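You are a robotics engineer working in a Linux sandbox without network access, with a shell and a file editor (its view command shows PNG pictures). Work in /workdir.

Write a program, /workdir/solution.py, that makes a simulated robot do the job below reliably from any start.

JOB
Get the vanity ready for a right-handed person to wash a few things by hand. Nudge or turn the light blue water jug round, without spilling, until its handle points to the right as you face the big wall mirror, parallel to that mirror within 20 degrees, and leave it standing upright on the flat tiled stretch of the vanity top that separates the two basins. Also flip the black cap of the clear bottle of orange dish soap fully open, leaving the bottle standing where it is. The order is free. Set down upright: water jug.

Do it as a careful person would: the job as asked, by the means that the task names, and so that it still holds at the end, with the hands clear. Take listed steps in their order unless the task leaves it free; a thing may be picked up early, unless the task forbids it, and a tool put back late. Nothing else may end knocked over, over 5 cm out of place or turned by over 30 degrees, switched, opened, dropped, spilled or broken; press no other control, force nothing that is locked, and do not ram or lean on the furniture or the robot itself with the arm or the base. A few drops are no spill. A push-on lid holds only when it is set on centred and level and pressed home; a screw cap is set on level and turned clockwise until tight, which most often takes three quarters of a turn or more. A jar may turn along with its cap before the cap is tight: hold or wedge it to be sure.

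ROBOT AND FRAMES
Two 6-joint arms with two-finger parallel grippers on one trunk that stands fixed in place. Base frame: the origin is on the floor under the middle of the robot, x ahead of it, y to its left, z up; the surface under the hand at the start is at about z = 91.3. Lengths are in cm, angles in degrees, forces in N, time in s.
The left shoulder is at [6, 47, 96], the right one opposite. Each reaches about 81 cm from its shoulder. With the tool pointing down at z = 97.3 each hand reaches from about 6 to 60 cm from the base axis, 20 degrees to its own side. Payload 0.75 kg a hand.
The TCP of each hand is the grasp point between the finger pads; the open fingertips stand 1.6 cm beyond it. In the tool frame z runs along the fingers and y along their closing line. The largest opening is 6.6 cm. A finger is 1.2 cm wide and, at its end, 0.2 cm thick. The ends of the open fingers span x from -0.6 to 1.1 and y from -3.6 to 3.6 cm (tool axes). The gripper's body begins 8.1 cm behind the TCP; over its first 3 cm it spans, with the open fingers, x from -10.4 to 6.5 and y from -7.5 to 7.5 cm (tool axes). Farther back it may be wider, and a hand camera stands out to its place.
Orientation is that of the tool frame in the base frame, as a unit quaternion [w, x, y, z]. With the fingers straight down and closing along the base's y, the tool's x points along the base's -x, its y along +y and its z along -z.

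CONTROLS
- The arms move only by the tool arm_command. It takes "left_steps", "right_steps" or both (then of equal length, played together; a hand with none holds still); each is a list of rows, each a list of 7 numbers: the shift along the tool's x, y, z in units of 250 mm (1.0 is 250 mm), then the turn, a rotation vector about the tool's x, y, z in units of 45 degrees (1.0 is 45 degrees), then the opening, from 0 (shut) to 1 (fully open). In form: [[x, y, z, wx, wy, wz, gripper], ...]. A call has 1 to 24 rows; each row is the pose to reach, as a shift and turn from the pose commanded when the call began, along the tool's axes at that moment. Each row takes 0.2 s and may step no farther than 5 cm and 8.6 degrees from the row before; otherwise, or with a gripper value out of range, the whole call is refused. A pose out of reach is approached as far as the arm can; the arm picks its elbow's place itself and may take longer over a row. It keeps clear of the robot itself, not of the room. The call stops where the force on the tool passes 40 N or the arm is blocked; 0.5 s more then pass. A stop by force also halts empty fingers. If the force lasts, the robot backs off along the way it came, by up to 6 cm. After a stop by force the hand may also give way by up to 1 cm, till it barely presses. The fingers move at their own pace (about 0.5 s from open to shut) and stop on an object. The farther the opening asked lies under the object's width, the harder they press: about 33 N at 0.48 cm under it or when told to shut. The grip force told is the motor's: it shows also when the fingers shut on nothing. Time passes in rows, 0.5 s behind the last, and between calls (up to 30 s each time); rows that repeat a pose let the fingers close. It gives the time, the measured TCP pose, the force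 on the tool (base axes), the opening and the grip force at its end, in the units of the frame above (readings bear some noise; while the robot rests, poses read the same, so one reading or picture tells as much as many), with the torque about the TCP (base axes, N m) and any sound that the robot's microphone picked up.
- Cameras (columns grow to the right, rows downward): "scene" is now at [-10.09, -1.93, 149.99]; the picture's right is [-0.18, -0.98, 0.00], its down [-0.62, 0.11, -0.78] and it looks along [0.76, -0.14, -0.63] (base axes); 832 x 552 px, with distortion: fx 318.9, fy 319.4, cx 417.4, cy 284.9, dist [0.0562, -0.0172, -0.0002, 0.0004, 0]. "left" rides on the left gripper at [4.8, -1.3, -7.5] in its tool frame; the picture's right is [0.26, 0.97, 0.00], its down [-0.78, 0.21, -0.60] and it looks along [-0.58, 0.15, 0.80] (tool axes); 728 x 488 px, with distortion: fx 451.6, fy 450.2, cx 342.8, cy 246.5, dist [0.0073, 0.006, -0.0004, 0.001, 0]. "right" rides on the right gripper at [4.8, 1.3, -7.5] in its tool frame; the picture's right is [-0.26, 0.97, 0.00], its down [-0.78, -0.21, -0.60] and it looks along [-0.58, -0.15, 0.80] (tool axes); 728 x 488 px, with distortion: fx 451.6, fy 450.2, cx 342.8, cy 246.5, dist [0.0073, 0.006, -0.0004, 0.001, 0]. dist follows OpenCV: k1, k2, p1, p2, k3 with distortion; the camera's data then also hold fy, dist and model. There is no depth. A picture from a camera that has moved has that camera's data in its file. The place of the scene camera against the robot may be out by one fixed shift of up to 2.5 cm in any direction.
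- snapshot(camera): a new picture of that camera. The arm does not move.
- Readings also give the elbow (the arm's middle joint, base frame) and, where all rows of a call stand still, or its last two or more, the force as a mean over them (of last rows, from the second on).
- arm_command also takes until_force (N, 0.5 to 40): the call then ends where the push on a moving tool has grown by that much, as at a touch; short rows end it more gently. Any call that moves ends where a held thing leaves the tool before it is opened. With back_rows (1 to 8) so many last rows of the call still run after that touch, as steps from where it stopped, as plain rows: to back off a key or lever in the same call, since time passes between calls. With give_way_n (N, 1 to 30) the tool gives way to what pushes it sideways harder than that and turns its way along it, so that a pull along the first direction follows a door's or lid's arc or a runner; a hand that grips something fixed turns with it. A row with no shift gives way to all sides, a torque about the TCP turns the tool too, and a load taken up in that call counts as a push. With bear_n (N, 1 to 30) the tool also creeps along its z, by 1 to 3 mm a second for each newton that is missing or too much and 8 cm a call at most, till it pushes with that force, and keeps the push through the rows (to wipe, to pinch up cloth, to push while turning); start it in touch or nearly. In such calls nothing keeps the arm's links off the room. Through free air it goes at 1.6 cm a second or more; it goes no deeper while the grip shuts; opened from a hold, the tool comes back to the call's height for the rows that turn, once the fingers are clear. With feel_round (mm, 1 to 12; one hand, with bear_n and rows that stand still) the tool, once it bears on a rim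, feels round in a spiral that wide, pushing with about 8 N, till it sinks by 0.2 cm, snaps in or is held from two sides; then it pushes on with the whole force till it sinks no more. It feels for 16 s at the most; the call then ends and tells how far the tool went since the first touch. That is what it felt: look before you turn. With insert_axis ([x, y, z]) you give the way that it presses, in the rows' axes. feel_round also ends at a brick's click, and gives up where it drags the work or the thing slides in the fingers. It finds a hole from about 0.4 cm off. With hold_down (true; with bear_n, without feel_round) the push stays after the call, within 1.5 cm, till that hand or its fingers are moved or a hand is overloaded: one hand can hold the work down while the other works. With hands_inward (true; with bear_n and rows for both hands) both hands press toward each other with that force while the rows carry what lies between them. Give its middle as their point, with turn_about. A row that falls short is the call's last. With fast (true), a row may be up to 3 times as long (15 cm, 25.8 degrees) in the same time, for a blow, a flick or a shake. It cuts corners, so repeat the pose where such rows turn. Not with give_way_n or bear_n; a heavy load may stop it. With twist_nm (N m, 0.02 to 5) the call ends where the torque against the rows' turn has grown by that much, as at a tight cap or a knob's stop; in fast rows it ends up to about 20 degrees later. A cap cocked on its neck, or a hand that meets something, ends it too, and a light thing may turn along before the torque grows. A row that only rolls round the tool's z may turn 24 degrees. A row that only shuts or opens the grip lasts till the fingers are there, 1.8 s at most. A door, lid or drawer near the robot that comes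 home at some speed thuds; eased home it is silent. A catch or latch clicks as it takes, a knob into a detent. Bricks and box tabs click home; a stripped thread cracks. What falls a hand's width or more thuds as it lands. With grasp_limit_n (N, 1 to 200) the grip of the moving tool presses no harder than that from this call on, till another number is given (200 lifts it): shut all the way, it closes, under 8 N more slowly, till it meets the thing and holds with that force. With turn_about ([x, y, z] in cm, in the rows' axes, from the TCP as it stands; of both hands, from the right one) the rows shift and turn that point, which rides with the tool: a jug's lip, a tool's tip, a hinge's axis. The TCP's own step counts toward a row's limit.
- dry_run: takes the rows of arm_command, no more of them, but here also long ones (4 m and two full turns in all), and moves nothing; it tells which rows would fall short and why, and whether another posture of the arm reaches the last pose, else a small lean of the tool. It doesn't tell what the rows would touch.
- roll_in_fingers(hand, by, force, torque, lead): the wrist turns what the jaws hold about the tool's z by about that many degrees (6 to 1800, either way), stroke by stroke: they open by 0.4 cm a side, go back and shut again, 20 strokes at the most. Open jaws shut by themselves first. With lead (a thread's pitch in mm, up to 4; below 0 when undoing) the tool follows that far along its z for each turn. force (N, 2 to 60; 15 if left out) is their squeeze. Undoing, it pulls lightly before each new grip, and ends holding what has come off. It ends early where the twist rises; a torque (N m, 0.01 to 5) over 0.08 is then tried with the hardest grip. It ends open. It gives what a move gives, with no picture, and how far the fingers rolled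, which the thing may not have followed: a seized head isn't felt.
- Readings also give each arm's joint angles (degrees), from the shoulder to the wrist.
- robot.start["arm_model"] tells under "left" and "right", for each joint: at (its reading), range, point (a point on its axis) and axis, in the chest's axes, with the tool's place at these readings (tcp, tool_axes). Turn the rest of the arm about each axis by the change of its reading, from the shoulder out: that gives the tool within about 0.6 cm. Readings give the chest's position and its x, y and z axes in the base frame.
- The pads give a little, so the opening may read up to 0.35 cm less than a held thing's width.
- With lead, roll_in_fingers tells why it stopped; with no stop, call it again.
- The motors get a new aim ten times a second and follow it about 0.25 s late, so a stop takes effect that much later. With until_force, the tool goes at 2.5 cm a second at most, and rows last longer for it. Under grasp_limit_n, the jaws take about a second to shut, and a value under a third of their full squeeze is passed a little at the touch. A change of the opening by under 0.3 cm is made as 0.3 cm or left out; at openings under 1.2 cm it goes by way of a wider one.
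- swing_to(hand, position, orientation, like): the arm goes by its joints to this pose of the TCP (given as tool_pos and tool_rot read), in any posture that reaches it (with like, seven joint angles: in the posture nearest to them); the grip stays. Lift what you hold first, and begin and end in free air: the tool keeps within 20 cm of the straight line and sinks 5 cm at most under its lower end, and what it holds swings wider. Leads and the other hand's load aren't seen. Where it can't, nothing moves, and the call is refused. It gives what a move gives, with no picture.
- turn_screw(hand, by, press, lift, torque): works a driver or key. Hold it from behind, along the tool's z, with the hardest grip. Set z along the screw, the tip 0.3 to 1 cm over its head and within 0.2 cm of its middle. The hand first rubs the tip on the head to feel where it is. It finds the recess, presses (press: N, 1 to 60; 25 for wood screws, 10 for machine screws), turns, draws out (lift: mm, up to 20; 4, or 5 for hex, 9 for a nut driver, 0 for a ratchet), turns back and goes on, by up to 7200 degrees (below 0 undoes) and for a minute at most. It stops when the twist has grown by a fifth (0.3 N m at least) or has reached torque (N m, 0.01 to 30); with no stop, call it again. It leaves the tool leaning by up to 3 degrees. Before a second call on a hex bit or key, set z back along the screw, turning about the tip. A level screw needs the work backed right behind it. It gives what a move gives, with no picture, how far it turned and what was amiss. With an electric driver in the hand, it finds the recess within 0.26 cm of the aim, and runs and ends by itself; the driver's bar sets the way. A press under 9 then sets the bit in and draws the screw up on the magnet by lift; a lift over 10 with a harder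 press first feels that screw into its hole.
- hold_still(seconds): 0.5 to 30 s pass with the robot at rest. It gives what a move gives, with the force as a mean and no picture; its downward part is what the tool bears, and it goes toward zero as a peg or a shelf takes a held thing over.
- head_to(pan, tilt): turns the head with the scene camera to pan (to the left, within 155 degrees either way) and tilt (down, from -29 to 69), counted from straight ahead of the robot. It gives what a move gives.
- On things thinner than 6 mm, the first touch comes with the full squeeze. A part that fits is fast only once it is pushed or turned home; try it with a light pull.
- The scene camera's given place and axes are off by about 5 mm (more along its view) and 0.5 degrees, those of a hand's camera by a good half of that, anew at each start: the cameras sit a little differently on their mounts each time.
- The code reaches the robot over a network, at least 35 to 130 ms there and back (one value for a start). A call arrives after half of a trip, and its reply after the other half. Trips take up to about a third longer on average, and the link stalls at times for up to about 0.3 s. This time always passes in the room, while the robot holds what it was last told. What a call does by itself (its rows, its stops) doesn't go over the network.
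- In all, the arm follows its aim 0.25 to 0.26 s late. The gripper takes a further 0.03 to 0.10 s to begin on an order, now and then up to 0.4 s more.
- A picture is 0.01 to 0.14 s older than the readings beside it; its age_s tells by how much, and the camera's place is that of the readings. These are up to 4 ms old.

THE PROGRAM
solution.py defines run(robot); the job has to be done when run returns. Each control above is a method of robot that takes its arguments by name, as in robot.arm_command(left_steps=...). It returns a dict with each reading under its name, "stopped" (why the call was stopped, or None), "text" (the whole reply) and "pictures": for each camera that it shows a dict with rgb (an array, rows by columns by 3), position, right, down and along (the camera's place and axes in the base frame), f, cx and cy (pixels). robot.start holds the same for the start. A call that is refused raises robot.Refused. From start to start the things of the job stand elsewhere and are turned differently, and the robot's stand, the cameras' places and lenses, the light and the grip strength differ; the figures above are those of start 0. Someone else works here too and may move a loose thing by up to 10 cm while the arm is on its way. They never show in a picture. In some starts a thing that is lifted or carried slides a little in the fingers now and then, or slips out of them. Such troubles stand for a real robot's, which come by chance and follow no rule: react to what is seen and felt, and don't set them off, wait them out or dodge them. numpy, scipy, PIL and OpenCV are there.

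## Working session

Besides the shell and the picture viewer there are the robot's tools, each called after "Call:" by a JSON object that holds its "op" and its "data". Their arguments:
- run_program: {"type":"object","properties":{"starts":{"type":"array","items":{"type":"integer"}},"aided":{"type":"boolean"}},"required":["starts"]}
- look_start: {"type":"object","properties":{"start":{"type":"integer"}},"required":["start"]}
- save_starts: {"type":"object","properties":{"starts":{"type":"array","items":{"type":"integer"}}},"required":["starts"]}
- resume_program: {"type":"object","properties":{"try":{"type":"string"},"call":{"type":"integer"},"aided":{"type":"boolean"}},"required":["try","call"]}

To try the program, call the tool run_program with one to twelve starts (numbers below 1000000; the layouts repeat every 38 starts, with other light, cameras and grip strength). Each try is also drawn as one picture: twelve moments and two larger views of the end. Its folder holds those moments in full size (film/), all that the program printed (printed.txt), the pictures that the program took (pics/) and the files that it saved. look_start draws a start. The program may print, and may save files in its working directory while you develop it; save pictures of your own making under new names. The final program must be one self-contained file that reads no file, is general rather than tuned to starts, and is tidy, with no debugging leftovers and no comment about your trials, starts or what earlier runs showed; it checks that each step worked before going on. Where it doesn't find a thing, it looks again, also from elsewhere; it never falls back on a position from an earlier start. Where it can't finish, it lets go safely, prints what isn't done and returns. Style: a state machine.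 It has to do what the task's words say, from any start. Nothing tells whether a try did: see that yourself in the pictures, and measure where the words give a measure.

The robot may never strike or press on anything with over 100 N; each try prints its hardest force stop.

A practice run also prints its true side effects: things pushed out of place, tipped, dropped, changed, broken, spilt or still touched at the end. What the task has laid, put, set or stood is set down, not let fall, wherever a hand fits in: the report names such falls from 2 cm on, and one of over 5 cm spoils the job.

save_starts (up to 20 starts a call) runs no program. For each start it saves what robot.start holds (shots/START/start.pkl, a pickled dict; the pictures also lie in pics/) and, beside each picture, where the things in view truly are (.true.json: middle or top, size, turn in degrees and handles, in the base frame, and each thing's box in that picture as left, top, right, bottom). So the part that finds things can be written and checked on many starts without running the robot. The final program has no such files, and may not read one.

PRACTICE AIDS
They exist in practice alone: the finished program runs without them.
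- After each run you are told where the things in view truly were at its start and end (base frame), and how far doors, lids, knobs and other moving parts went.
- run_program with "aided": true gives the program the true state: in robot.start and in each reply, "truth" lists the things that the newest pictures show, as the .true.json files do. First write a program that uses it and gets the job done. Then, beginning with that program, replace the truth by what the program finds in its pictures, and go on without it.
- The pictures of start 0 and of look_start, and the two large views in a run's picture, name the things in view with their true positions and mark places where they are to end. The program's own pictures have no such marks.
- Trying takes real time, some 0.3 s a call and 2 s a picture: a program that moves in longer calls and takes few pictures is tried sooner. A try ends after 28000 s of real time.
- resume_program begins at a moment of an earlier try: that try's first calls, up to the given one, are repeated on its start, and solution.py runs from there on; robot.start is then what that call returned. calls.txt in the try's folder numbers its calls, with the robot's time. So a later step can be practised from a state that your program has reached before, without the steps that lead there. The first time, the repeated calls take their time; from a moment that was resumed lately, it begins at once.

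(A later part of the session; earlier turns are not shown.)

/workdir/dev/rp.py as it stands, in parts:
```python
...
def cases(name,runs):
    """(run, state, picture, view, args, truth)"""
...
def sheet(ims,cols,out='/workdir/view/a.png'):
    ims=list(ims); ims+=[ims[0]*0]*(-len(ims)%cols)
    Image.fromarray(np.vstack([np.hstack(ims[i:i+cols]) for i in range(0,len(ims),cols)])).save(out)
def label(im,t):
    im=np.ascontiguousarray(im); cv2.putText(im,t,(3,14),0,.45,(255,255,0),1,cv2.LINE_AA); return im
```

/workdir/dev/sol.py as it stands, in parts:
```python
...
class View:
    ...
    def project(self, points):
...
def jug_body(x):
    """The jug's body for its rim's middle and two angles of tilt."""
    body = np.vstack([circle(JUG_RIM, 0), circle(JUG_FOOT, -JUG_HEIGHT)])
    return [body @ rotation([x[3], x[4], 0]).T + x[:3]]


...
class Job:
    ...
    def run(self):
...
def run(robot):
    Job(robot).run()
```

Call:
{"op": "run_program", "data": {"starts": [16,26,27,6,21,35], "aided": true}}

```text
start 16: the program ran to its end; ended at 160 s after 69 calls; force stops 0; side effects: none; picture: runs/022_start16/film.png
truly, at the start (base frame, cm): water jug middle [52.2, 19.4, 98.3], turned 89.0 degrees; dish soap bottle lid middle [57.7, -31.2, 110.7], turned to -0.0 degrees (shut 0.0, open 150.0); grey cleaning cloth middle [32.9, 33.7, 92.6], its own corners [[22.5, 25.3, 86.7], [47.0, 28.9, 93.3], [46.7, 36.8, 89.5], [21.3, 41.4, 87.4]], 36% lying open; dish soap bottle middle [57.8, -31.2, 100.8], turned -62.0 degrees; window side drain stopper middle [48.5, 51.5, 80.1], slid to 0.0 (shut 0.0, open 0.8); doorway side drain stopper middle [48.5, -63.0, 80.1], slid to 0.0 (shut 0.0, open 0.8); window side cold tap middle [68.8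, 42.4, 95.9], turned to 0.0 degrees (shut 0.0, open 80.0); doorway side hot tap middle [68.8, -52.1, 95.9], turned to 0.0 degrees (shut 0.0, open 80.0); orange cleaning cloth middle [42.7, -10.1, 94.5], its own corners [[39.4, -23.4, 91.6], [54.2, -11.1, 91.6], [48.4, -1.1, 91.6], [29.4, -5.0, 91.6]], 57% lying open
truly, at the end (base frame, cm): water jug middle [41.7, 11.0, 98.3], turned -96.0 degrees; vanity top top [52.0, -6.0, 91.3], turned 0.0 degrees; dish soap bottle lid middle [60.0, -30.0, 110.8], turned to 150.0 degrees (shut 0.0, open 150.0); grey cleaning cloth middle [32.9, 33.7, 92.6], its own corners [[22.5, 25.3, 86.7], [47.0, 28.9, 93.3], [46.7, 36.8, 89.5], [21.3, 41.4, 87.4]], 36% lying open; dish soap bottle middle [57.8, -31.2, 100.8], turned -62.0 degrees; window side drain stopper middle [48.5, 51.5, 80.1], slid to 0.0 (shut 0.0, open 0.8); doorway side drain stopper middle [48.5, -63.0, 80.1], slid to 0.0 (shut 0.0, open 0.8); doorway side hot tap middle [68.8, -52.1, 95.9], turned to 0.0 degrees (shut 0.0, open 80.0); orange cleaning cloth middle [42.7, -10.1, 94.5], its own corners [[39.4, -23.4, 91.6], [54.2, -11.1, 91.6], [48.4, -1.1, 91.6], [29.4, -5.0, 91.6]], 57% lying open; window side cold tap middle [68.8, 42.4, 95.9], turned to 0.0 degrees (shut 0.0, open 80.0)
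truly, parts that move: dish soap bottle lid turns from 0 (shut) to 150 (open) degrees: -0 at the start, -0 to 150 on the way, 150 at the end; window side drain stopper slides from 0 (shut) to 8 (open) mm: 0 at the start, 0 to 0 on the way, 0 at the end; doorway side drain stopper slides from 0 (shut) to 8 (open) mm: 0 at the start, 0 to 0 on the way, 0 at the end; window side cold tap turns from 0 (shut) to 80 (open) degrees: 0 at the start, 0 to 0 on the way, 0 at the end; doorway side hot tap turns from 0 (shut) to 80 (open) degrees: 0 at the start, 0 to 0 on the way, 0 at the end
The handle is 178 degrees off, with 10 cm of room round the jug
The handle is 88 degrees off, with 10 cm of room round the jug
The handle is 2 degrees off, with 10 cm of room round the jug
The lid stands at 94 degrees
The lid stands at 151 degrees
Done: turning the jug
Done: opening the cap
end t=159

start 26: the program ran to its end; ended at 171 s after 72 calls; force stops 0; side effects: none; picture: runs/022_start26/film.png
truly, at the start (base frame, cm): water jug middle [45.1, 11.1, 98.3], turned 87.0 degrees; dish soap bottle lid middle [62.7, -31.2, 110.7], turned to -0.0 degrees (shut 0.0, open 150.0); grey cleaning cloth middle [37.9, 33.7, 92.6], its own corners [[27.5, 25.3, 86.7], [52.0, 28.9, 93.3], [51.7, 36.8, 89.5], [26.3, 41.4, 87.4]], 36% lying open; dish soap bottle middle [62.8, -31.2, 100.8], turned -62.0 degrees; window side drain stopper middle [53.5, 51.5, 80.1], slid to 0.0 (shut 0.0, open 0.8)
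truly, at the end (base frame, cm): water jug middle [41.9, 11.3, 98.3], turned -89.0 degrees; vanity top top [57.0, -6.0, 91.3], turned 0.0 degrees; dish soap bottle lid middle [65.0, -30.0, 110.8], turned to 150.0 degrees (shut 0.0, open 150.0); grey cleaning cloth middle [37.9, 33.7, 92.6], its own corners [[27.5, 25.3, 86.7], [52.0, 28.9, 93.3], [51.7, 36.8, 89.5], [26.3, 41.4, 87.4]], 36% lying open; dish soap bottle middle [62.8, -31.2, 100.8], turned -62.0 degrees; window side drain stopper middle [53.5, 51.5, 80.1], slid to 0.0 (shut 0.0, open 0.8)
truly, parts that move: dish soap bottle lid turns from 0 (shut) to 150 (open) degrees: -0 at the start, -0 to 150 on the way, 150 at the end; window side drain stopper slides from 0 (shut) to 8 (open) mm: 0 at the start, 0 to 0 on the way, 0 at the end; window side cold tap turns from 0 (shut) to 80 (open) degrees: 0 at the start, 0 to 0 on the way, 0 at the end; doorway side hot tap turns from 0 (shut) to 80 (open) degrees: 0 at the start, 0 to 0 on the way, 0 at the end; doorway side drain lift rod slides from 0 (shut) to 24 (open) mm: -0 at the start, -0 to -0 on the way, -0 at the end; doorway side drain stopper slides from 0 (shut) to 8 (open) mm: 0 at the start, 0 to 0 on the way, 0 at the end; doorway side cold tap turns from 0 (shut) to 80 (open) degrees: 0 at the start, 0 to 0 on the way, 0 at the end
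The handle is -174 degrees off, with 10 cm of room round the jug
The handle is -94 degrees off, with 10 cm of room round the jug
The handle is -10 degrees off, with 10 cm of room round the jug
The handle is -4 degrees off, with 10 cm of room round the jug
The lid stands at 88 degrees
The lid stands at 151 degrees
Done: turning the jug
Done: opening the cap
end t=170

start 27: the program ran to its end; ended at 265 s after 115 calls; force stops 0; side effects: none; picture: runs/022_start27/film.png
truly, at the start (base frame, cm): water jug middle [51.9, 14.9, 98.3], turned 57.0 degrees; dish soap bottle lid middle [57.7, -31.2, 110.7], turned to -0.0 degrees (shut 0.0, open 150.0); grey cleaning cloth middle [32.9, 33.7, 92.6], its own corners [[22.5, 25.3, 86.7], [47.0, 28.9, 93.3], [46.7, 36.8, 89.5], [21.3, 41.4, 87.4]], 36% lying open; dish soap bottle middle [57.8, -31.2, 100.8], turned -62.0 degrees; window side drain stopper middle [48.5, 51.5, 80.1], slid to 0.0 (shut 0.0, open 0.8); doorway side drain stopper middle [48.5, -63.0, 80.1], slid to 0.0 (shut 0.0, open 0.8); window side cold tap middle [68.8, 42.4, 95.9], turned to 0.0 degrees (shut 0.0, open 80.0); doorway side hot tap middle [68.8, -52.1, 95.9], turned to 0.0 degrees (shut 0.0, open 80.0); orange cleaning cloth middle [42.7, -10.1, 94.5], its own corners [[39.4, -23.4, 91.6], [54.2, -11.1, 91.6], [48.4, -1.1, 91.6], [29.4, -5.0, 91.6]], 57% lying open
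truly, at the end (base frame, cm): water jug middle [40.7, 9.6, 98.3], turned -92.0 degrees; vanity top top [52.0, -6.0, 91.3], turned 0.0 degrees; dish soap bottle lid middle [60.0, -30.0, 110.8], turned to 150.0 degrees (shut 0.0, open 150.0); grey cleaning cloth middle [32.9, 33.7, 92.6], its own corners [[22.5, 25.3, 86.7], [47.0, 28.9, 93.3], [46.7, 36.8, 89.5], [21.3, 41.4, 87.4]], 36% lying open; dish soap bottle middle [57.8, -31.2, 100.8], turned -63.0 degrees; window side drain stopper middle [48.5, 51.5, 80.1], slid to 0.0 (shut 0.0, open 0.8); doorway side drain stopper middle [48.5, -63.0, 80.1], slid to 0.0 (shut 0.0, open 0.8); doorway side hot tap middle [68.8, -52.1, 95.9], turned to 0.0 degrees (shut 0.0, open 80.0); orange cleaning cloth middle [42.7, -10.1, 94.5], its own corners [[39.4, -23.4, 91.6], [54.2, -11.1, 91.6], [48.4, -1.1, 91.6], [29.4, -5.0, 91.6]], 57% lying open; window side cold tap middle [68.8, 42.4, 95.9], turned to 0.0 degrees (shut 0.0, open 80.0)
truly, parts that move: dish soap bottle lid turns from 0 (shut) to 150 (open) degrees: -0 at the start, -0 to 150 on the way, 150 at the end; window side drain stopper slides from 0 (shut) to 8 (open) mm: 0 at the start, 0 to 0 on the way, 0 at the end; doorway side drain stopper slides from 0 (shut) to 8 (open) mm: 0 at the start, 0 to 0 on the way, 0 at the end; window side cold tap turns from 0 (shut) to 80 (open) degrees: 0 at the start, 0 to 0 on the way, 0 at the end; doorway side hot tap turns from 0 (shut) to 80 (open) degrees: 0 at the start, 0 to 0 on the way, 0 at the end; window side drain lift rod slides from 0 (shut) to 24 (open) mm: -0 at the start, -0 to -0 on the way, -0 at the end; doorway side drain lift rod slides from 0 (shut) to 24 (open) mm: -0 at the start, -0 to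 -0 on the way, -0 at the end; doorway side cold tap turns from 0 (shut) to 80 (open) degrees: 0 at the start, 0 to 0 on the way, 0 at the end
The handle is -148 degrees off, with 11 cm of room round the jug
GRIP_JUG: the jug is not where it was
The handle is -148 degrees off, with 11 cm of room round the jug
GRIP_JUG: the jug is not where it was
The handle is -148 degrees off, with 11 cm of room round the jug
GRIP_JUG: the jug is not where it was
The handle is -148 degrees off, with 11 cm of room round the jug
GRIP_JUG: the jug is not where it was
The handle is -148 degrees off, with 11 cm of room round the jug
GRIP_JUG: the jug is not where it was
The handle is -148 degrees off, with 11 cm of room round the jug
GRIP_JUG: the jug is not where it was
The handle is -148 degrees off, with 11 cm of room round the jug
The handle is -2 degrees off, with 10 cm of room round the jug
The lid stands at 104 degrees
The lid stands at 157 degrees
Done: turning the jug
Done: opening the cap
end t=264

start 6: the program ran to its end; ended at 232 s after 102 calls; force stops 0; side effects: none; picture: runs/022_start6/film.png
truly, at the start (base frame, cm): water jug middle [46.6, 17.8, 98.3], turned 116.0 degrees; dish soap bottle lid middle [57.7, -31.2, 110.7], turned to -0.0 degrees (shut 0.0, open 150.0); grey cleaning cloth middle [32.9, 33.7, 92.6], its own corners [[22.5, 25.3, 86.7], [47.0, 28.9, 93.3], [46.7, 36.8, 89.5], [21.3, 41.4, 87.4]], 36% lying open; dish soap bottle middle [57.8, -31.2, 100.8], turned -62.0 degrees; window side drain stopper middle [48.5, 51.5, 80.1], slid to 0.0 (shut 0.0, open 0.8); doorway side drain stopper middle [48.5, -63.0, 80.1], slid to 0.0 (shut 0.0, open 0.8); window side cold tap middle [68.8, 42.4, 95.9], turned to 0.0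 degrees (shut 0.0, open 80.0); doorway side hot tap middle [68.8, -52.1, 95.9], turned to 0.0 degrees (shut 0.0, open 80.0); orange cleaning cloth middle [42.7, -10.1, 94.5], its own corners [[39.4, -23.4, 91.6], [54.2, -11.1, 91.6], [48.4, -1.1, 91.6], [29.4, -5.0, 91.6]], 57% lying open
truly, at the end (base frame, cm): water jug middle [46.6, 17.8, 98.3], turned 116.0 degrees; dish soap bottle lid middle [60.0, -30.0, 110.8], turned to 150.0 degrees (shut 0.0, open 150.0); grey cleaning cloth middle [32.9, 33.7, 92.6], its own corners [[22.5, 25.3, 86.7], [47.0, 28.9, 93.3], [46.7, 36.8, 89.5], [21.3, 41.4, 87.4]], 36% lying open; dish soap bottle middle [57.8, -31.2, 100.8], turned -62.0 degrees; window side drain stopper middle [48.5, 51.5, 80.1], slid to 0.0 (shut 0.0, open 0.8); doorway side drain stopper middle [48.5, -63.0, 80.1], slid to 0.0 (shut 0.0, open 0.8); doorway side hot tap middle [68.8, -52.1, 95.9], turned to 0.0 degrees (shut 0.0, open 80.0); orange cleaning cloth middle [42.7, -10.1, 94.5], its own corners [[39.4, -23.4, 91.6], [54.2, -11.1, 91.6], [48.4, -1.1, 91.6], [29.4, -5.0, 91.6]], 57% lying open; window side cold tap middle [68.8, 42.4, 95.9], turned to 0.0 degrees (shut 0.0, open 80.0)
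truly, parts that move: dish soap bottle lid turns from 0 (shut) to 150 (open) degrees: -0 at the start, -0 to 150 on the way, 150 at the end; window side drain stopper slides from 0 (shut) to 8 (open) mm: 0 at the start, 0 to 0 on the way, 0 at the end; doorway side drain stopper slides from 0 (shut) to 8 (open) mm: 0 at the start, 0 to 0 on the way, 0 at the end; window side cold tap turns from 0 (shut) to 80 (open) degrees: 0 at the start, 0 to 0 on the way, 0 at the end; doorway side hot tap turns from 0 (shut) to 80 (open) degrees: 0 at the start, 0 to 0 on the way, 0 at the end; doorway side drain lift rod slides from 0 (shut) to 24 (open) mm: -0 at the start, -0 to -0 on the way, -0 at the end; doorway side cold tap turns from 0 (shut) to 80 (open) degrees: 0 at the start, 0 to 0 on the way, 0 at the end
The handle is 155 degrees off, with 11 cm of room round the jug
GRIP_JUG: the jug is not where it was
The handle is 155 degrees off, with 11 cm of room round the jug
GRIP_JUG: the jug is not where it was
The handle is 155 degrees off, with 11 cm of room round the jug
GRIP_JUG: the jug is not where it was
The handle is 155 degrees off, with 11 cm of room round the jug
GRIP_JUG: the jug is not where it was
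The handle is 155 degrees off, with 11 cm of room round the jug
GRIP_JUG: the jug is not where it was
The handle is 155 degrees off, with 11 cm of room round the jug
GRIP_JUG: the jug is not where it was
The handle is 155 degrees off, with 11 cm of room round the jug
GRIP_JUG: the jug is not where it was
The handle is 155 degrees off, with 11 cm of room round the jug
GRIP_JUG: the jug is not where it was
The lid stands at 72 degrees
The lid stands at 154 degrees
NOT done: turning the jug
Done: opening the cap
end t=232

start 21: the program ran to its end; ended at 130 s after 53 calls; force stops 0; side effects: none; picture: runs/022_start21/film.png
truly, at the start (base frame, cm): water jug middle [48.9, 15.2, 98.3], turned 129.0 degrees; dish soap bottle lid middle [62.7, -26.2, 110.7], turned to -0.0 degrees (shut 0.0, open 150.0); grey cleaning cloth middle [37.9, 38.7, 92.6], its own corners [[27.5, 30.3, 86.7], [52.0, 33.9, 93.3], [51.7, 41.8, 89.5], [26.3, 46.4, 87.4]], 36% lying open; dish soap bottle middle [62.8, -26.2, 100.8], turned -62.0 degrees; measuring tub lid middle [37.4, -88.8, 111.8], turned -60.0 degrees; window side drain stopper middle [53.5, 56.5, 80.1], slid to 0.0 (shut 0.0, open 0.8); doorway side drain stopper middle [53.5, -58.0, 80.1], slid to 0.0 (shut 0.0, open 0.8)
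truly, at the end (base frame, cm): water jug middle [45.1, 14.6, 98.3], turned -88.0 degrees; vanity top top [57.0, -1.0, 91.3], turned 0.0 degrees; dish soap bottle lid middle [65.0, -25.0, 110.8], turned to 150.0 degrees (shut 0.0, open 150.0); grey cleaning cloth middle [37.9, 38.7, 92.6], its own corners [[27.5, 30.3, 86.7], [52.0, 33.9, 93.3], [51.7, 41.8, 89.5], [26.3, 46.4, 87.4]], 36% lying open; dish soap bottle middle [62.8, -26.2, 100.8], turned -62.0 degrees; measuring tub lid middle [37.4, -88.8, 111.8], turned -60.0 degrees; doorway side drain stopper middle [53.5, -58.0, 80.1], slid to 0.0 (shut 0.0, open 0.8); window side drain stopper middle [53.5, 56.5, 80.1], slid to 0.0 (shut 0.0, open 0.8)
truly, parts that move: dish soap bottle lid turns from 0 (shut) to 150 (open) degrees: -0 at the start, -0 to 150 on the way, 150 at the end; window side drain stopper slides from 0 (shut) to 8 (open) mm: 0 at the start, 0 to 0 on the way, 0 at the end; doorway side drain stopper slides from 0 (shut) to 8 (open) mm: 0 at the start, 0 to 0 on the way, 0 at the end; window side cold tap turns from 0 (shut) to 80 (open) degrees: 0 at the start, 0 to 0 on the way, 0 at the end; doorway side hot tap turns from 0 (shut) to 80 (open) degrees: 0 at the start, 0 to 0 on the way, 0 at the end; doorway side cold tap turns from 0 (shut) to 80 (open) degrees: 0 at the start, 0 to 0 on the way, 0 at the end
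The handle is 144 degrees off, with 9 cm of room round the jug
The handle is -6 degrees off, with 10 cm of room round the jug
The lid stands at 49 degrees
The lid stands at 157 degrees
Done: turning the jug
Done: opening the cap
end t=130

start 35: the program ran to its end; ended at 114 s after 54 calls; force stops 0; side effects: none; picture: runs/022_start35/film.png
truly, at the start (base frame, cm): water jug middle [54.4, 16.2, 98.3], turned 2.0 degrees; dish soap bottle lid middle [57.7, -36.2, 110.7], turned to -0.0 degrees (shut 0.0, open 150.0); grey cleaning cloth middle [32.9, 28.7, 92.6], its own corners [[22.5, 20.3, 86.7], [47.0, 23.9, 93.3], [46.7, 31.8, 89.5], [21.3, 36.4, 87.4]], 36% lying open; dish soap bottle middle [57.8, -36.2, 100.8], turned -62.0 degrees; orange cleaning cloth middle [42.7, -15.1, 94.5], its own corners [[39.4, -28.4, 91.6], [54.2, -16.1, 91.6], [48.4, -6.1, 91.6], [29.4, -10.0, 91.6]], 57% lying open; window side drain stopper middle [48.5, 46.5, 80.1], slid to 0.0 (shut 0.0, open 0.8); window side cold tap middle [68.8, 37.4, 95.9], turned to 0.0 degrees (shut 0.0, open 80.0); doorway side hot tap middle [68.8, -57.1, 95.9], turned to 0.0 degrees (shut 0.0, open 80.0)
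truly, at the end (base frame, cm): water jug middle [51.3, 12.4, 98.3], turned -92.0 degrees; dish soap bottle lid middle [60.0, -35.0, 110.8], turned to 150.0 degrees (shut 0.0, open 150.0); grey cleaning cloth middle [32.9, 28.7, 92.6], its own corners [[22.5, 20.3, 86.7], [47.0, 23.9, 93.3], [46.7, 31.8, 89.5], [21.3, 36.4, 87.4]], 36% lying open; dish soap bottle middle [57.8, -36.2, 100.8], turned -62.0 degrees; orange cleaning cloth middle [42.7, -15.1, 94.5], its own corners [[39.4, -28.4, 91.6], [54.2, -16.1, 91.6], [48.4, -6.1, 91.6], [29.4, -10.0, 91.6]], 57% lying open; window side drain stopper middle [48.5, 46.5, 80.1], slid to 0.0 (shut 0.0, open 0.8)
truly, parts that move: dish soap bottle lid turns from 0 (shut) to 150 (open) degrees: -0 at the start, -0 to 150 on the way, 150 at the end; window side drain stopper slides from 0 (shut) to 8 (open) mm: 0 at the start, 0 to 0 on the way, 0 at the end; window side cold tap turns from 0 (shut) to 80 (open) degrees: 0 at the start, 0 to 0 on the way, 0 at the end; doorway side hot tap turns from 0 (shut) to 80 (open) degrees: 0 at the start, 0 to 0 on the way, 0 at the end; doorway side drain lift rod slides from 0 (shut) to 24 (open) mm: -0 at the start, -0 to -0 on the way, -0 at the end; doorway side drain stopper slides from 0 (shut) to 8 (open) mm: 0 at the start, 0 to 0 on the way, 0 at the end
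The handle is -90 degrees off, with 10 cm of room round the jug
The handle is -2 degrees off, with 10 cm of room round the jug
The lid stands at 142 degrees
The lid stands at 156 degrees
Done: turning the jug
Done: opening the cap
end t=114
```

```bash
cd /workdir; head -40 runs/022_start6/full.txt; echo; head -70 runs/022_start27/full.txt | cut -c1-200; cat dev/pics.py dev/rp.py
```

```text
find_jug t=0 call 0
   find_jug [ 48.49  15.5  105.73   0.27   0.28] share 0.82  | J[46.6, 17.8, 98.3] y116.0 t0 B[57.8, -31.2, 100.8] y-62.0 t0 L-0.0
inspect_jug t=7 call 2
   find_jug [ 48.31  16.73 105.55   0.73  -0.79] share 0.93  | J[46.6, 17.8, 98.3] y116.0 t0 B[57.8, -31.2, 100.8] y-62.0 t0 L-0.0
   find_jug [ 48.5   15.65 105.56   0.63   0.31] share 0.87  | J[46.6, 17.8, 98.3] y116.0 t0 B[57.8, -31.2, 100.8] y-62.0 t0 L-0.0
   bearing plain 0.84 at 114
   bearing plain 0.44 at 110
The handle is 155 degrees off, with 11 cm of room round the jug
grip_jug t=7 call 4
   stroke turn 155 slide [-5.16 -1.7 ] lean 12 hold -70 side -90
   find_jug [ 41.5   19.79 105.63   1.85  -1.13] share 0.05  | J[46.6, 17.8, 98.3] y116.0 t0 B[57.8, -31.2, 100.8] y-62.0 t0 L-0.0
GRIP_JUG: the jug is not where it was
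find_jug t=21 call 9
   find_jug [ 48.48  15.55 105.71   0.26   0.16] share 0.79  | J[46.6, 17.8, 98.3] y116.0 t0 B[57.8, -31.2, 100.8] y-62.0 t0 L-0.0
inspect_jug t=26 call 11
   find_jug [ 48.31  16.7  105.58   0.4   -0.4 ] share 0.92  | J[46.6, 17.8, 98.3] y116.0 t0 B[57.8, -31.2, 100.8] y-62.0 t0 L-0.0
   find_jug [ 48.31  15.54 105.74   0.46   0.39] share 0.84  | J[46.6, 17.8, 98.3] y116.0 t0 B[57.8, -31.2, 100.8] y-62.0 t0 L-0.0
   bearing plain 0.86 at 114
   bearing plain 0.38 at 110
The handle is 155 degrees off, with 11 cm of room round the jug
grip_jug t=26 call 13
   stroke turn 155 slide [-5.64 -2.13] lean 12 hold -70 side -90
   find_jug [ 52.31  13.45 105.58   0.     0.  ] share 0.00  | J[46.6, 17.8, 98.3] y116.0 t0 B[57.8, -31.2, 100.8] y-62.0 t0 L-0.0
GRIP_JUG: the jug is not where it was
find_jug t=40 call 18
   find_jug [ 48.33  15.54 105.76   0.84   0.48] share 0.85  | J[46.6, 17.8, 98.3] y116.0 t0 B[57.8, -31.2, 100.8] y-62.0 t0 L-0.0
inspect_jug t=46 call 20
   find_jug [ 48.31  16.71 105.64   0.73  -0.76] share 0.92  | J[46.6, 17.8, 98.3] y116.0 t0 B[57.8, -31.2, 100.8] y-62.0 t0 L-0.0
   find_jug [ 48.41  15.63 105.72   0.08   0.29] share 0.90  | J[46.6, 17.8, 98.3] y116.0 t0 B[57.8, -31.2, 100.8] y-62.0 t0 L-0.0
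   bearing plain 0.84 at 114
   bearing plain 0.39 at 112
The handle is 155 degrees off, with 11 cm of room round the jug
grip_jug t=46 call 22
   stroke turn 155 slide [-5.72 -2.21] lean 12 hold -70 side -90
   find_jug [ 51.14  13.87 105.64   0.6   -0.37] share 0.03  | J[46.6, 17.8, 98.3] y116.0 t0 B[57.8, -31.2, 100.8] y-62.0 t0 L-0.0
GRIP_JUG: the jug is not where it was
find_jug t=59 call 27
   find_jug [ 48.46  15.64 105.64   0.43   0.34] share 0.79  | J[46.6, 17.8, 98.3] y116.0 t0 B[57.8, -31.2, 100.8] y-62.0 t0 L-0.0
inspect_jug t=64 call 29
   find_jug [ 48.25  16.72 105.53   0.62  -0.5 ] share 0.93  | J[46.6, 17.8, 98.3] y116.0 t0 B[57.8, -31.2, 100.8] y-62.0 t0 L-0.0

find_jug t=0 call 0
   find_jug [ 52.26  14.24 106.21   0.27   0.24] share 0.87  | J[51.9, 14.9, 98.3] y57.0 t0 B[57.8, -31.2, 100.8] y-62.0 t0 L-0.0
   force 29
inspect_jug t=8 call 3
   find_jug [ 50.16  12.56 106.43  -2.42   1.2 ] share 0.86  | J[51.9, 14.9, 98.3] y57.0 t0 B[57.8, -31.2, 100.8] y-62.0 t0 L-0.0
   find_jug [ 52.51  14.25 106.04   0.76   0.32] share 0.87  | J[51.9, 14.9, 98.3] y57.0 t0 B[57.8, -31.2, 100.8] y-62.0 t0 L-0.0
   bearing plain 0.70 at 58
   bearing plain 0.25 at 60
The handle is -148 degrees off, with 11 cm of room round the jug
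grip_jug t=8 call 5
   stroke turn -148 slide [-8.73  0.58] lean 36 hold 70 side -90
   find_jug [ 49.89  12.49 106.02  -0.18   1.6 ] share 0.35  | J[51.9, 14.9, 98.3] y57.0 t0 B[57.8, -31.2, 100.8] y-62.0 t0 L-0.0
GRIP_JUG: the jug is not where it was
find_jug t=23 call 10
   find_jug [ 52.22  14.21 106.22   0.39   0.21] share 0.79  | J[51.9, 14.9, 98.3] y57.0 t0 B[57.8, -31.2, 100.8] y-62.0 t0 L-0.0
   force 30
inspect_jug t=30 call 13
   find_jug [ 50.14  12.53 106.38  -2.16   0.42] share 0.88  | J[51.9, 14.9, 98.3] y57.0 t0 B[57.8, -31.2, 100.8] y-62.0 t0 L-0.0
   find_jug [ 52.23  14.2  106.21   0.6    0.27] share 0.87  | J[51.9, 14.9, 98.3] y57.0 t0 B[57.8, -31.2, 100.8] y-62.0 t0 L-0.0
   bearing plain 0.71 at 58
   bearing plain 0.19 at 60
The handle is -148 degrees off, with 11 cm of room round the jug
grip_jug t=30 call 15
   stroke turn -148 slide [-8.64  0.57] lean 36 hold 70 side -90
   find_jug [ 49.87  12.44 106.04  -0.26   1.74] share 0.37  | J[51.9, 14.9, 98.3] y57.0 t0 B[57.8, -31.2, 100.8] y-62.0 t0 L-0.0
GRIP_JUG: the jug is not where it was
find_jug t=46 call 20
   find_jug [ 52.17  14.21 106.25   0.03   0.19] share 0.82  | J[51.9, 14.9, 98.3] y57.0 t0 B[57.8, -31.2, 100.8] y-62.0 t0 L-0.0
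   force 29
inspect_jug t=52 call 23
   find_jug [ 50.15  12.5  106.34  -2.22   0.46] share 0.87  | J[51.9, 14.9, 98.3] y57.0 t0 B[57.8, -31.2, 100.8] y-62.0 t0 L-0.0
   find_jug [ 52.22  14.2  106.22   0.8    0.42] share 0.88  | J[51.9, 14.9, 98.3] y57.0 t0 B[57.8, -31.2, 100.8] y-62.0 t0 L-0.0
   bearing plain 0.72 at 58
   bearing plain 0.19 at 60
The handle is -148 degrees off, with 11 cm of room round the jug
grip_jug t=52 call 25
   stroke turn -148 slide [-8.64  0.58] lean 36 hold 70 side -90
   find_jug [ 49.87  12.42 106.01  -0.29   1.69] share 0.37  | J[51.9, 14.9, 98.3] y57.0 t0 B[57.8, -31.2, 100.8] y-62.0 t0 L-0.0
   force 28
GRIP_JUG: the jug is not where it was
find_jug t=68 call 30
   find_jug [ 52.14  14.19 106.28  -0.05   0.29] share 0.88  | J[51.9, 14.9, 98.3] y57.0 t0 B[57.8, -31.2, 100.8] y-62.0 t0 L-0.0
   force 29
inspect_jug t=75 call 33
   find_jug [ 50.17  12.53 106.4   -2.57   1.46] share 0.89  | J[51.9, 14.9, 98.3] y57.0 t0 B[57.8, -31.2, 100.8] y-62.0 t0 L-0.0
   find_jug [ 52.24  14.19 106.2    0.5    0.25] share 0.82  | J[51.9, 14.9, 98.3] y57.0 t0 B[57.8, -31.2, 100.8] y-62.0 t0 L-0.0
   bearing plain 0.71 at 58
   bearing plain 0.23 at 60
The handle is -148 degrees off, with 11 cm of room round the jug
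grip_jug t=75 call 35
   stroke turn -148 slide [-8.64  0.59] lean 36 hold 70 side -90
   find_jug [ 49.86  12.47 106.    -0.21   1.77] share 0.38  | J[51.9, 14.9, 98.3] y57.0 t0 B[57.8, -31.2, 100.8] y-62.0 t0 L-0.0
GRIP_JUG: the jug is not where it was
find_jug t=90 call 40
   find_jug [ 52.23  14.18 106.22   0.15   0.29] share 0.82  | J[51.9, 14.9, 98.3] y57.0 t0 B[57.8, -31.2, 100.8] y-62.0 t0 L-0.0
   force 30
inspect_jug t=97 call 43
   find_jug [ 50.15  12.49 106.4   -2.08   0.53] share 0.88  | J[51.9, 14.9, 98.3] y57.0 t0 B[57.8, -31.2, 100.8] y-62.0 t0 L-0.0
   find_jug [ 52.36  14.24 106.14   0.25   0.38] share 0.90  | J[51.9, 14.9, 98.3] y57.0 t0 B[57.8, -31.2, 100.8] y-62.0 t0 L-0.0
   bearing plain 0.70 at 58
   bearing plain 0.20 at 60
The handle is -148 degrees off, with 11 cm of room round the jug
grip_jug t=97 call 45
   stroke turn -148 slide [-8.69  0.56] lean 36 hold 70 side -90
   find_jug [ 49.96  12.49 106.05  -0.49   1.95] share 0.37  | J[51.9, 14.9, 98.3] y57.0 t0 B[57.8, -31.2, 100.8] y-62.0 t0 L-0.0
GRIP_JUG: the jug is not where it was
find_jug t=113 call 50
   find_jug [ 52.46  14.26 106.09   0.33   0.3 ] share 0.87  | J[51.9, 14.9, 98.3] y57.0 t0 B[57.8, -31.2, 100.8] y-62.0 t0 L-0.0
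   force 31
inspect_jug t=119 call 53
from rp import *
L=pickle.load(open(glob.glob(f'/workdir/runs/{sys.argv[1]}*/log.pkl')[0],'rb')); ims=[]
for st,n,rep in L:
    if n=='snapshot' and 'right' in rep['pictures']: ims.append(label((255*(rep['pictures']['right']['rgb']/255.)**.6).astype('uint8')[::1,::1],str(len(ims))))
    if n=='find_cap' and rep[2]:
        v=View(dict(position=rep[0],right=rep[1][:,0],down=rep[1][:,1],along=rep[1][:,2],**{k:pic[k] for k in('f','fy','cx','cy','dist','rgb')}))
        for part in cap_parts(v,max(rep[2],key=lambda f:(f[1]-.35)*f[2])[0]): cv2.polylines(ims[-1],[cv2.convexHull((v.project(part)*16).astype('int32'))],True,(255,0,0),1,cv2.LINE_AA,4)
    if n=='snapshot': (cam,pic),=rep['pictures'].items()
sel=eval(sys.argv[2]) if len(sys.argv)>2 else range(len(ims))
sheet([ims[i] for i in sel],3 if len(sel)>4 else 2)
import pickle,glob,sys,time,os
import sol
from sol import *
from PIL import Image
np.set_printoptions(precision=2,suppress=True,linewidth=200)
class R: pass
def cases(name,runs):
    """(run, state, picture, view, args, truth)"""
    for run in runs:
        f=glob.glob(f'/workdir/runs/{run}*/log.pkl')
        if not f: continue
        L=pickle.load(open(f[0],'rb')); T={}; W={'left':6.6,'right':6.6}
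        for st,n,rep in L:
            if n==name:
                v=View(pic); v.position,v.axes=rep[0],rep[1]
                if cam!='scene':
                    k='shots' ; s0=pickle.load(open('/workdir/shots/0/start.pkl','rb')) if not hasattr(cases,'s0') else cases.s0; cases.s0=s0
                    if not hasattr(cases,'A'): r=R(); r.start=s0; cases.A={k:Arm(r,k) for k in('left','right')}
                    c=cases.A[cam].camera; c.certainty=0 if W[cam]>6.4 else 1
                    fr=v.axes@c.axes.T; v2=c.view(pic,(v.position-fr@c.position,fr),W[cam]); v.usable=v2.usable
                yield os.path.basename(os.path.dirname(f[0])),st,cam,pic,v,rep[3],dict(T)
            elif isinstance(rep,dict):
                for t in rep.get('truth') or []: T[t['name']]=t
                for k in W: W[k]=rep.get(k+'_grip_width',W[k])
                if n=='snapshot': (cam,pic),=rep['pictures'].items()
def sheet(ims,cols,out='/workdir/view/a.png'):
    ims=list(ims); ims+=[ims[0]*0]*(-len(ims)%cols)
    Image.fromarray(np.vstack([np.hstack(ims[i:i+cols]) for i in range(0,len(ims),cols)])).save(out)
def label(im,t):
    im=np.ascontiguousarray(im); cv2.putText(im,t,(3,14),0,.45,(255,255,0),1,cv2.LINE_AA); return im
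```

```bash
cd /workdir/dev; cat > jp.py <<'E'
from rp import *
# jug close looks: python3 jp.py state run[:k] ...
ims=[]
for a in sys.argv[2:]:
    run,*k=a.split(':'); ks=[int(x) for x in k] or [0]
    cs=[c for c in cases('find_jug',[run]) if c[1]==sys.argv[1] and c[2]=='left']
    for k in ks:
        r,st,cam,pic,v,args,T=cs[k]
        im=np.ascontiguousarray(pic['rgb']); 
        t=np.clip((v.tint-np.percentile(v.tint,2))*900,0,255).astype('uint8'); t=np.dstack([t]*3)
        for I in (im,t):
            cv2.polylines(I,[cv2.convexHull((v.project(jug_body([*args[0],0,0])[0])*16).astype('int32'))],True,(255,0,0),1,cv2.LINE_AA,4)
        t[v.usable==0]=(0,0,90)
        ims+=[label(im,r+' %d'%k),t]
sheet(ims,2)
E
python3 jp.py grip_jug 022_start6 022_start27 022_start35
```

```text
(no output)
```

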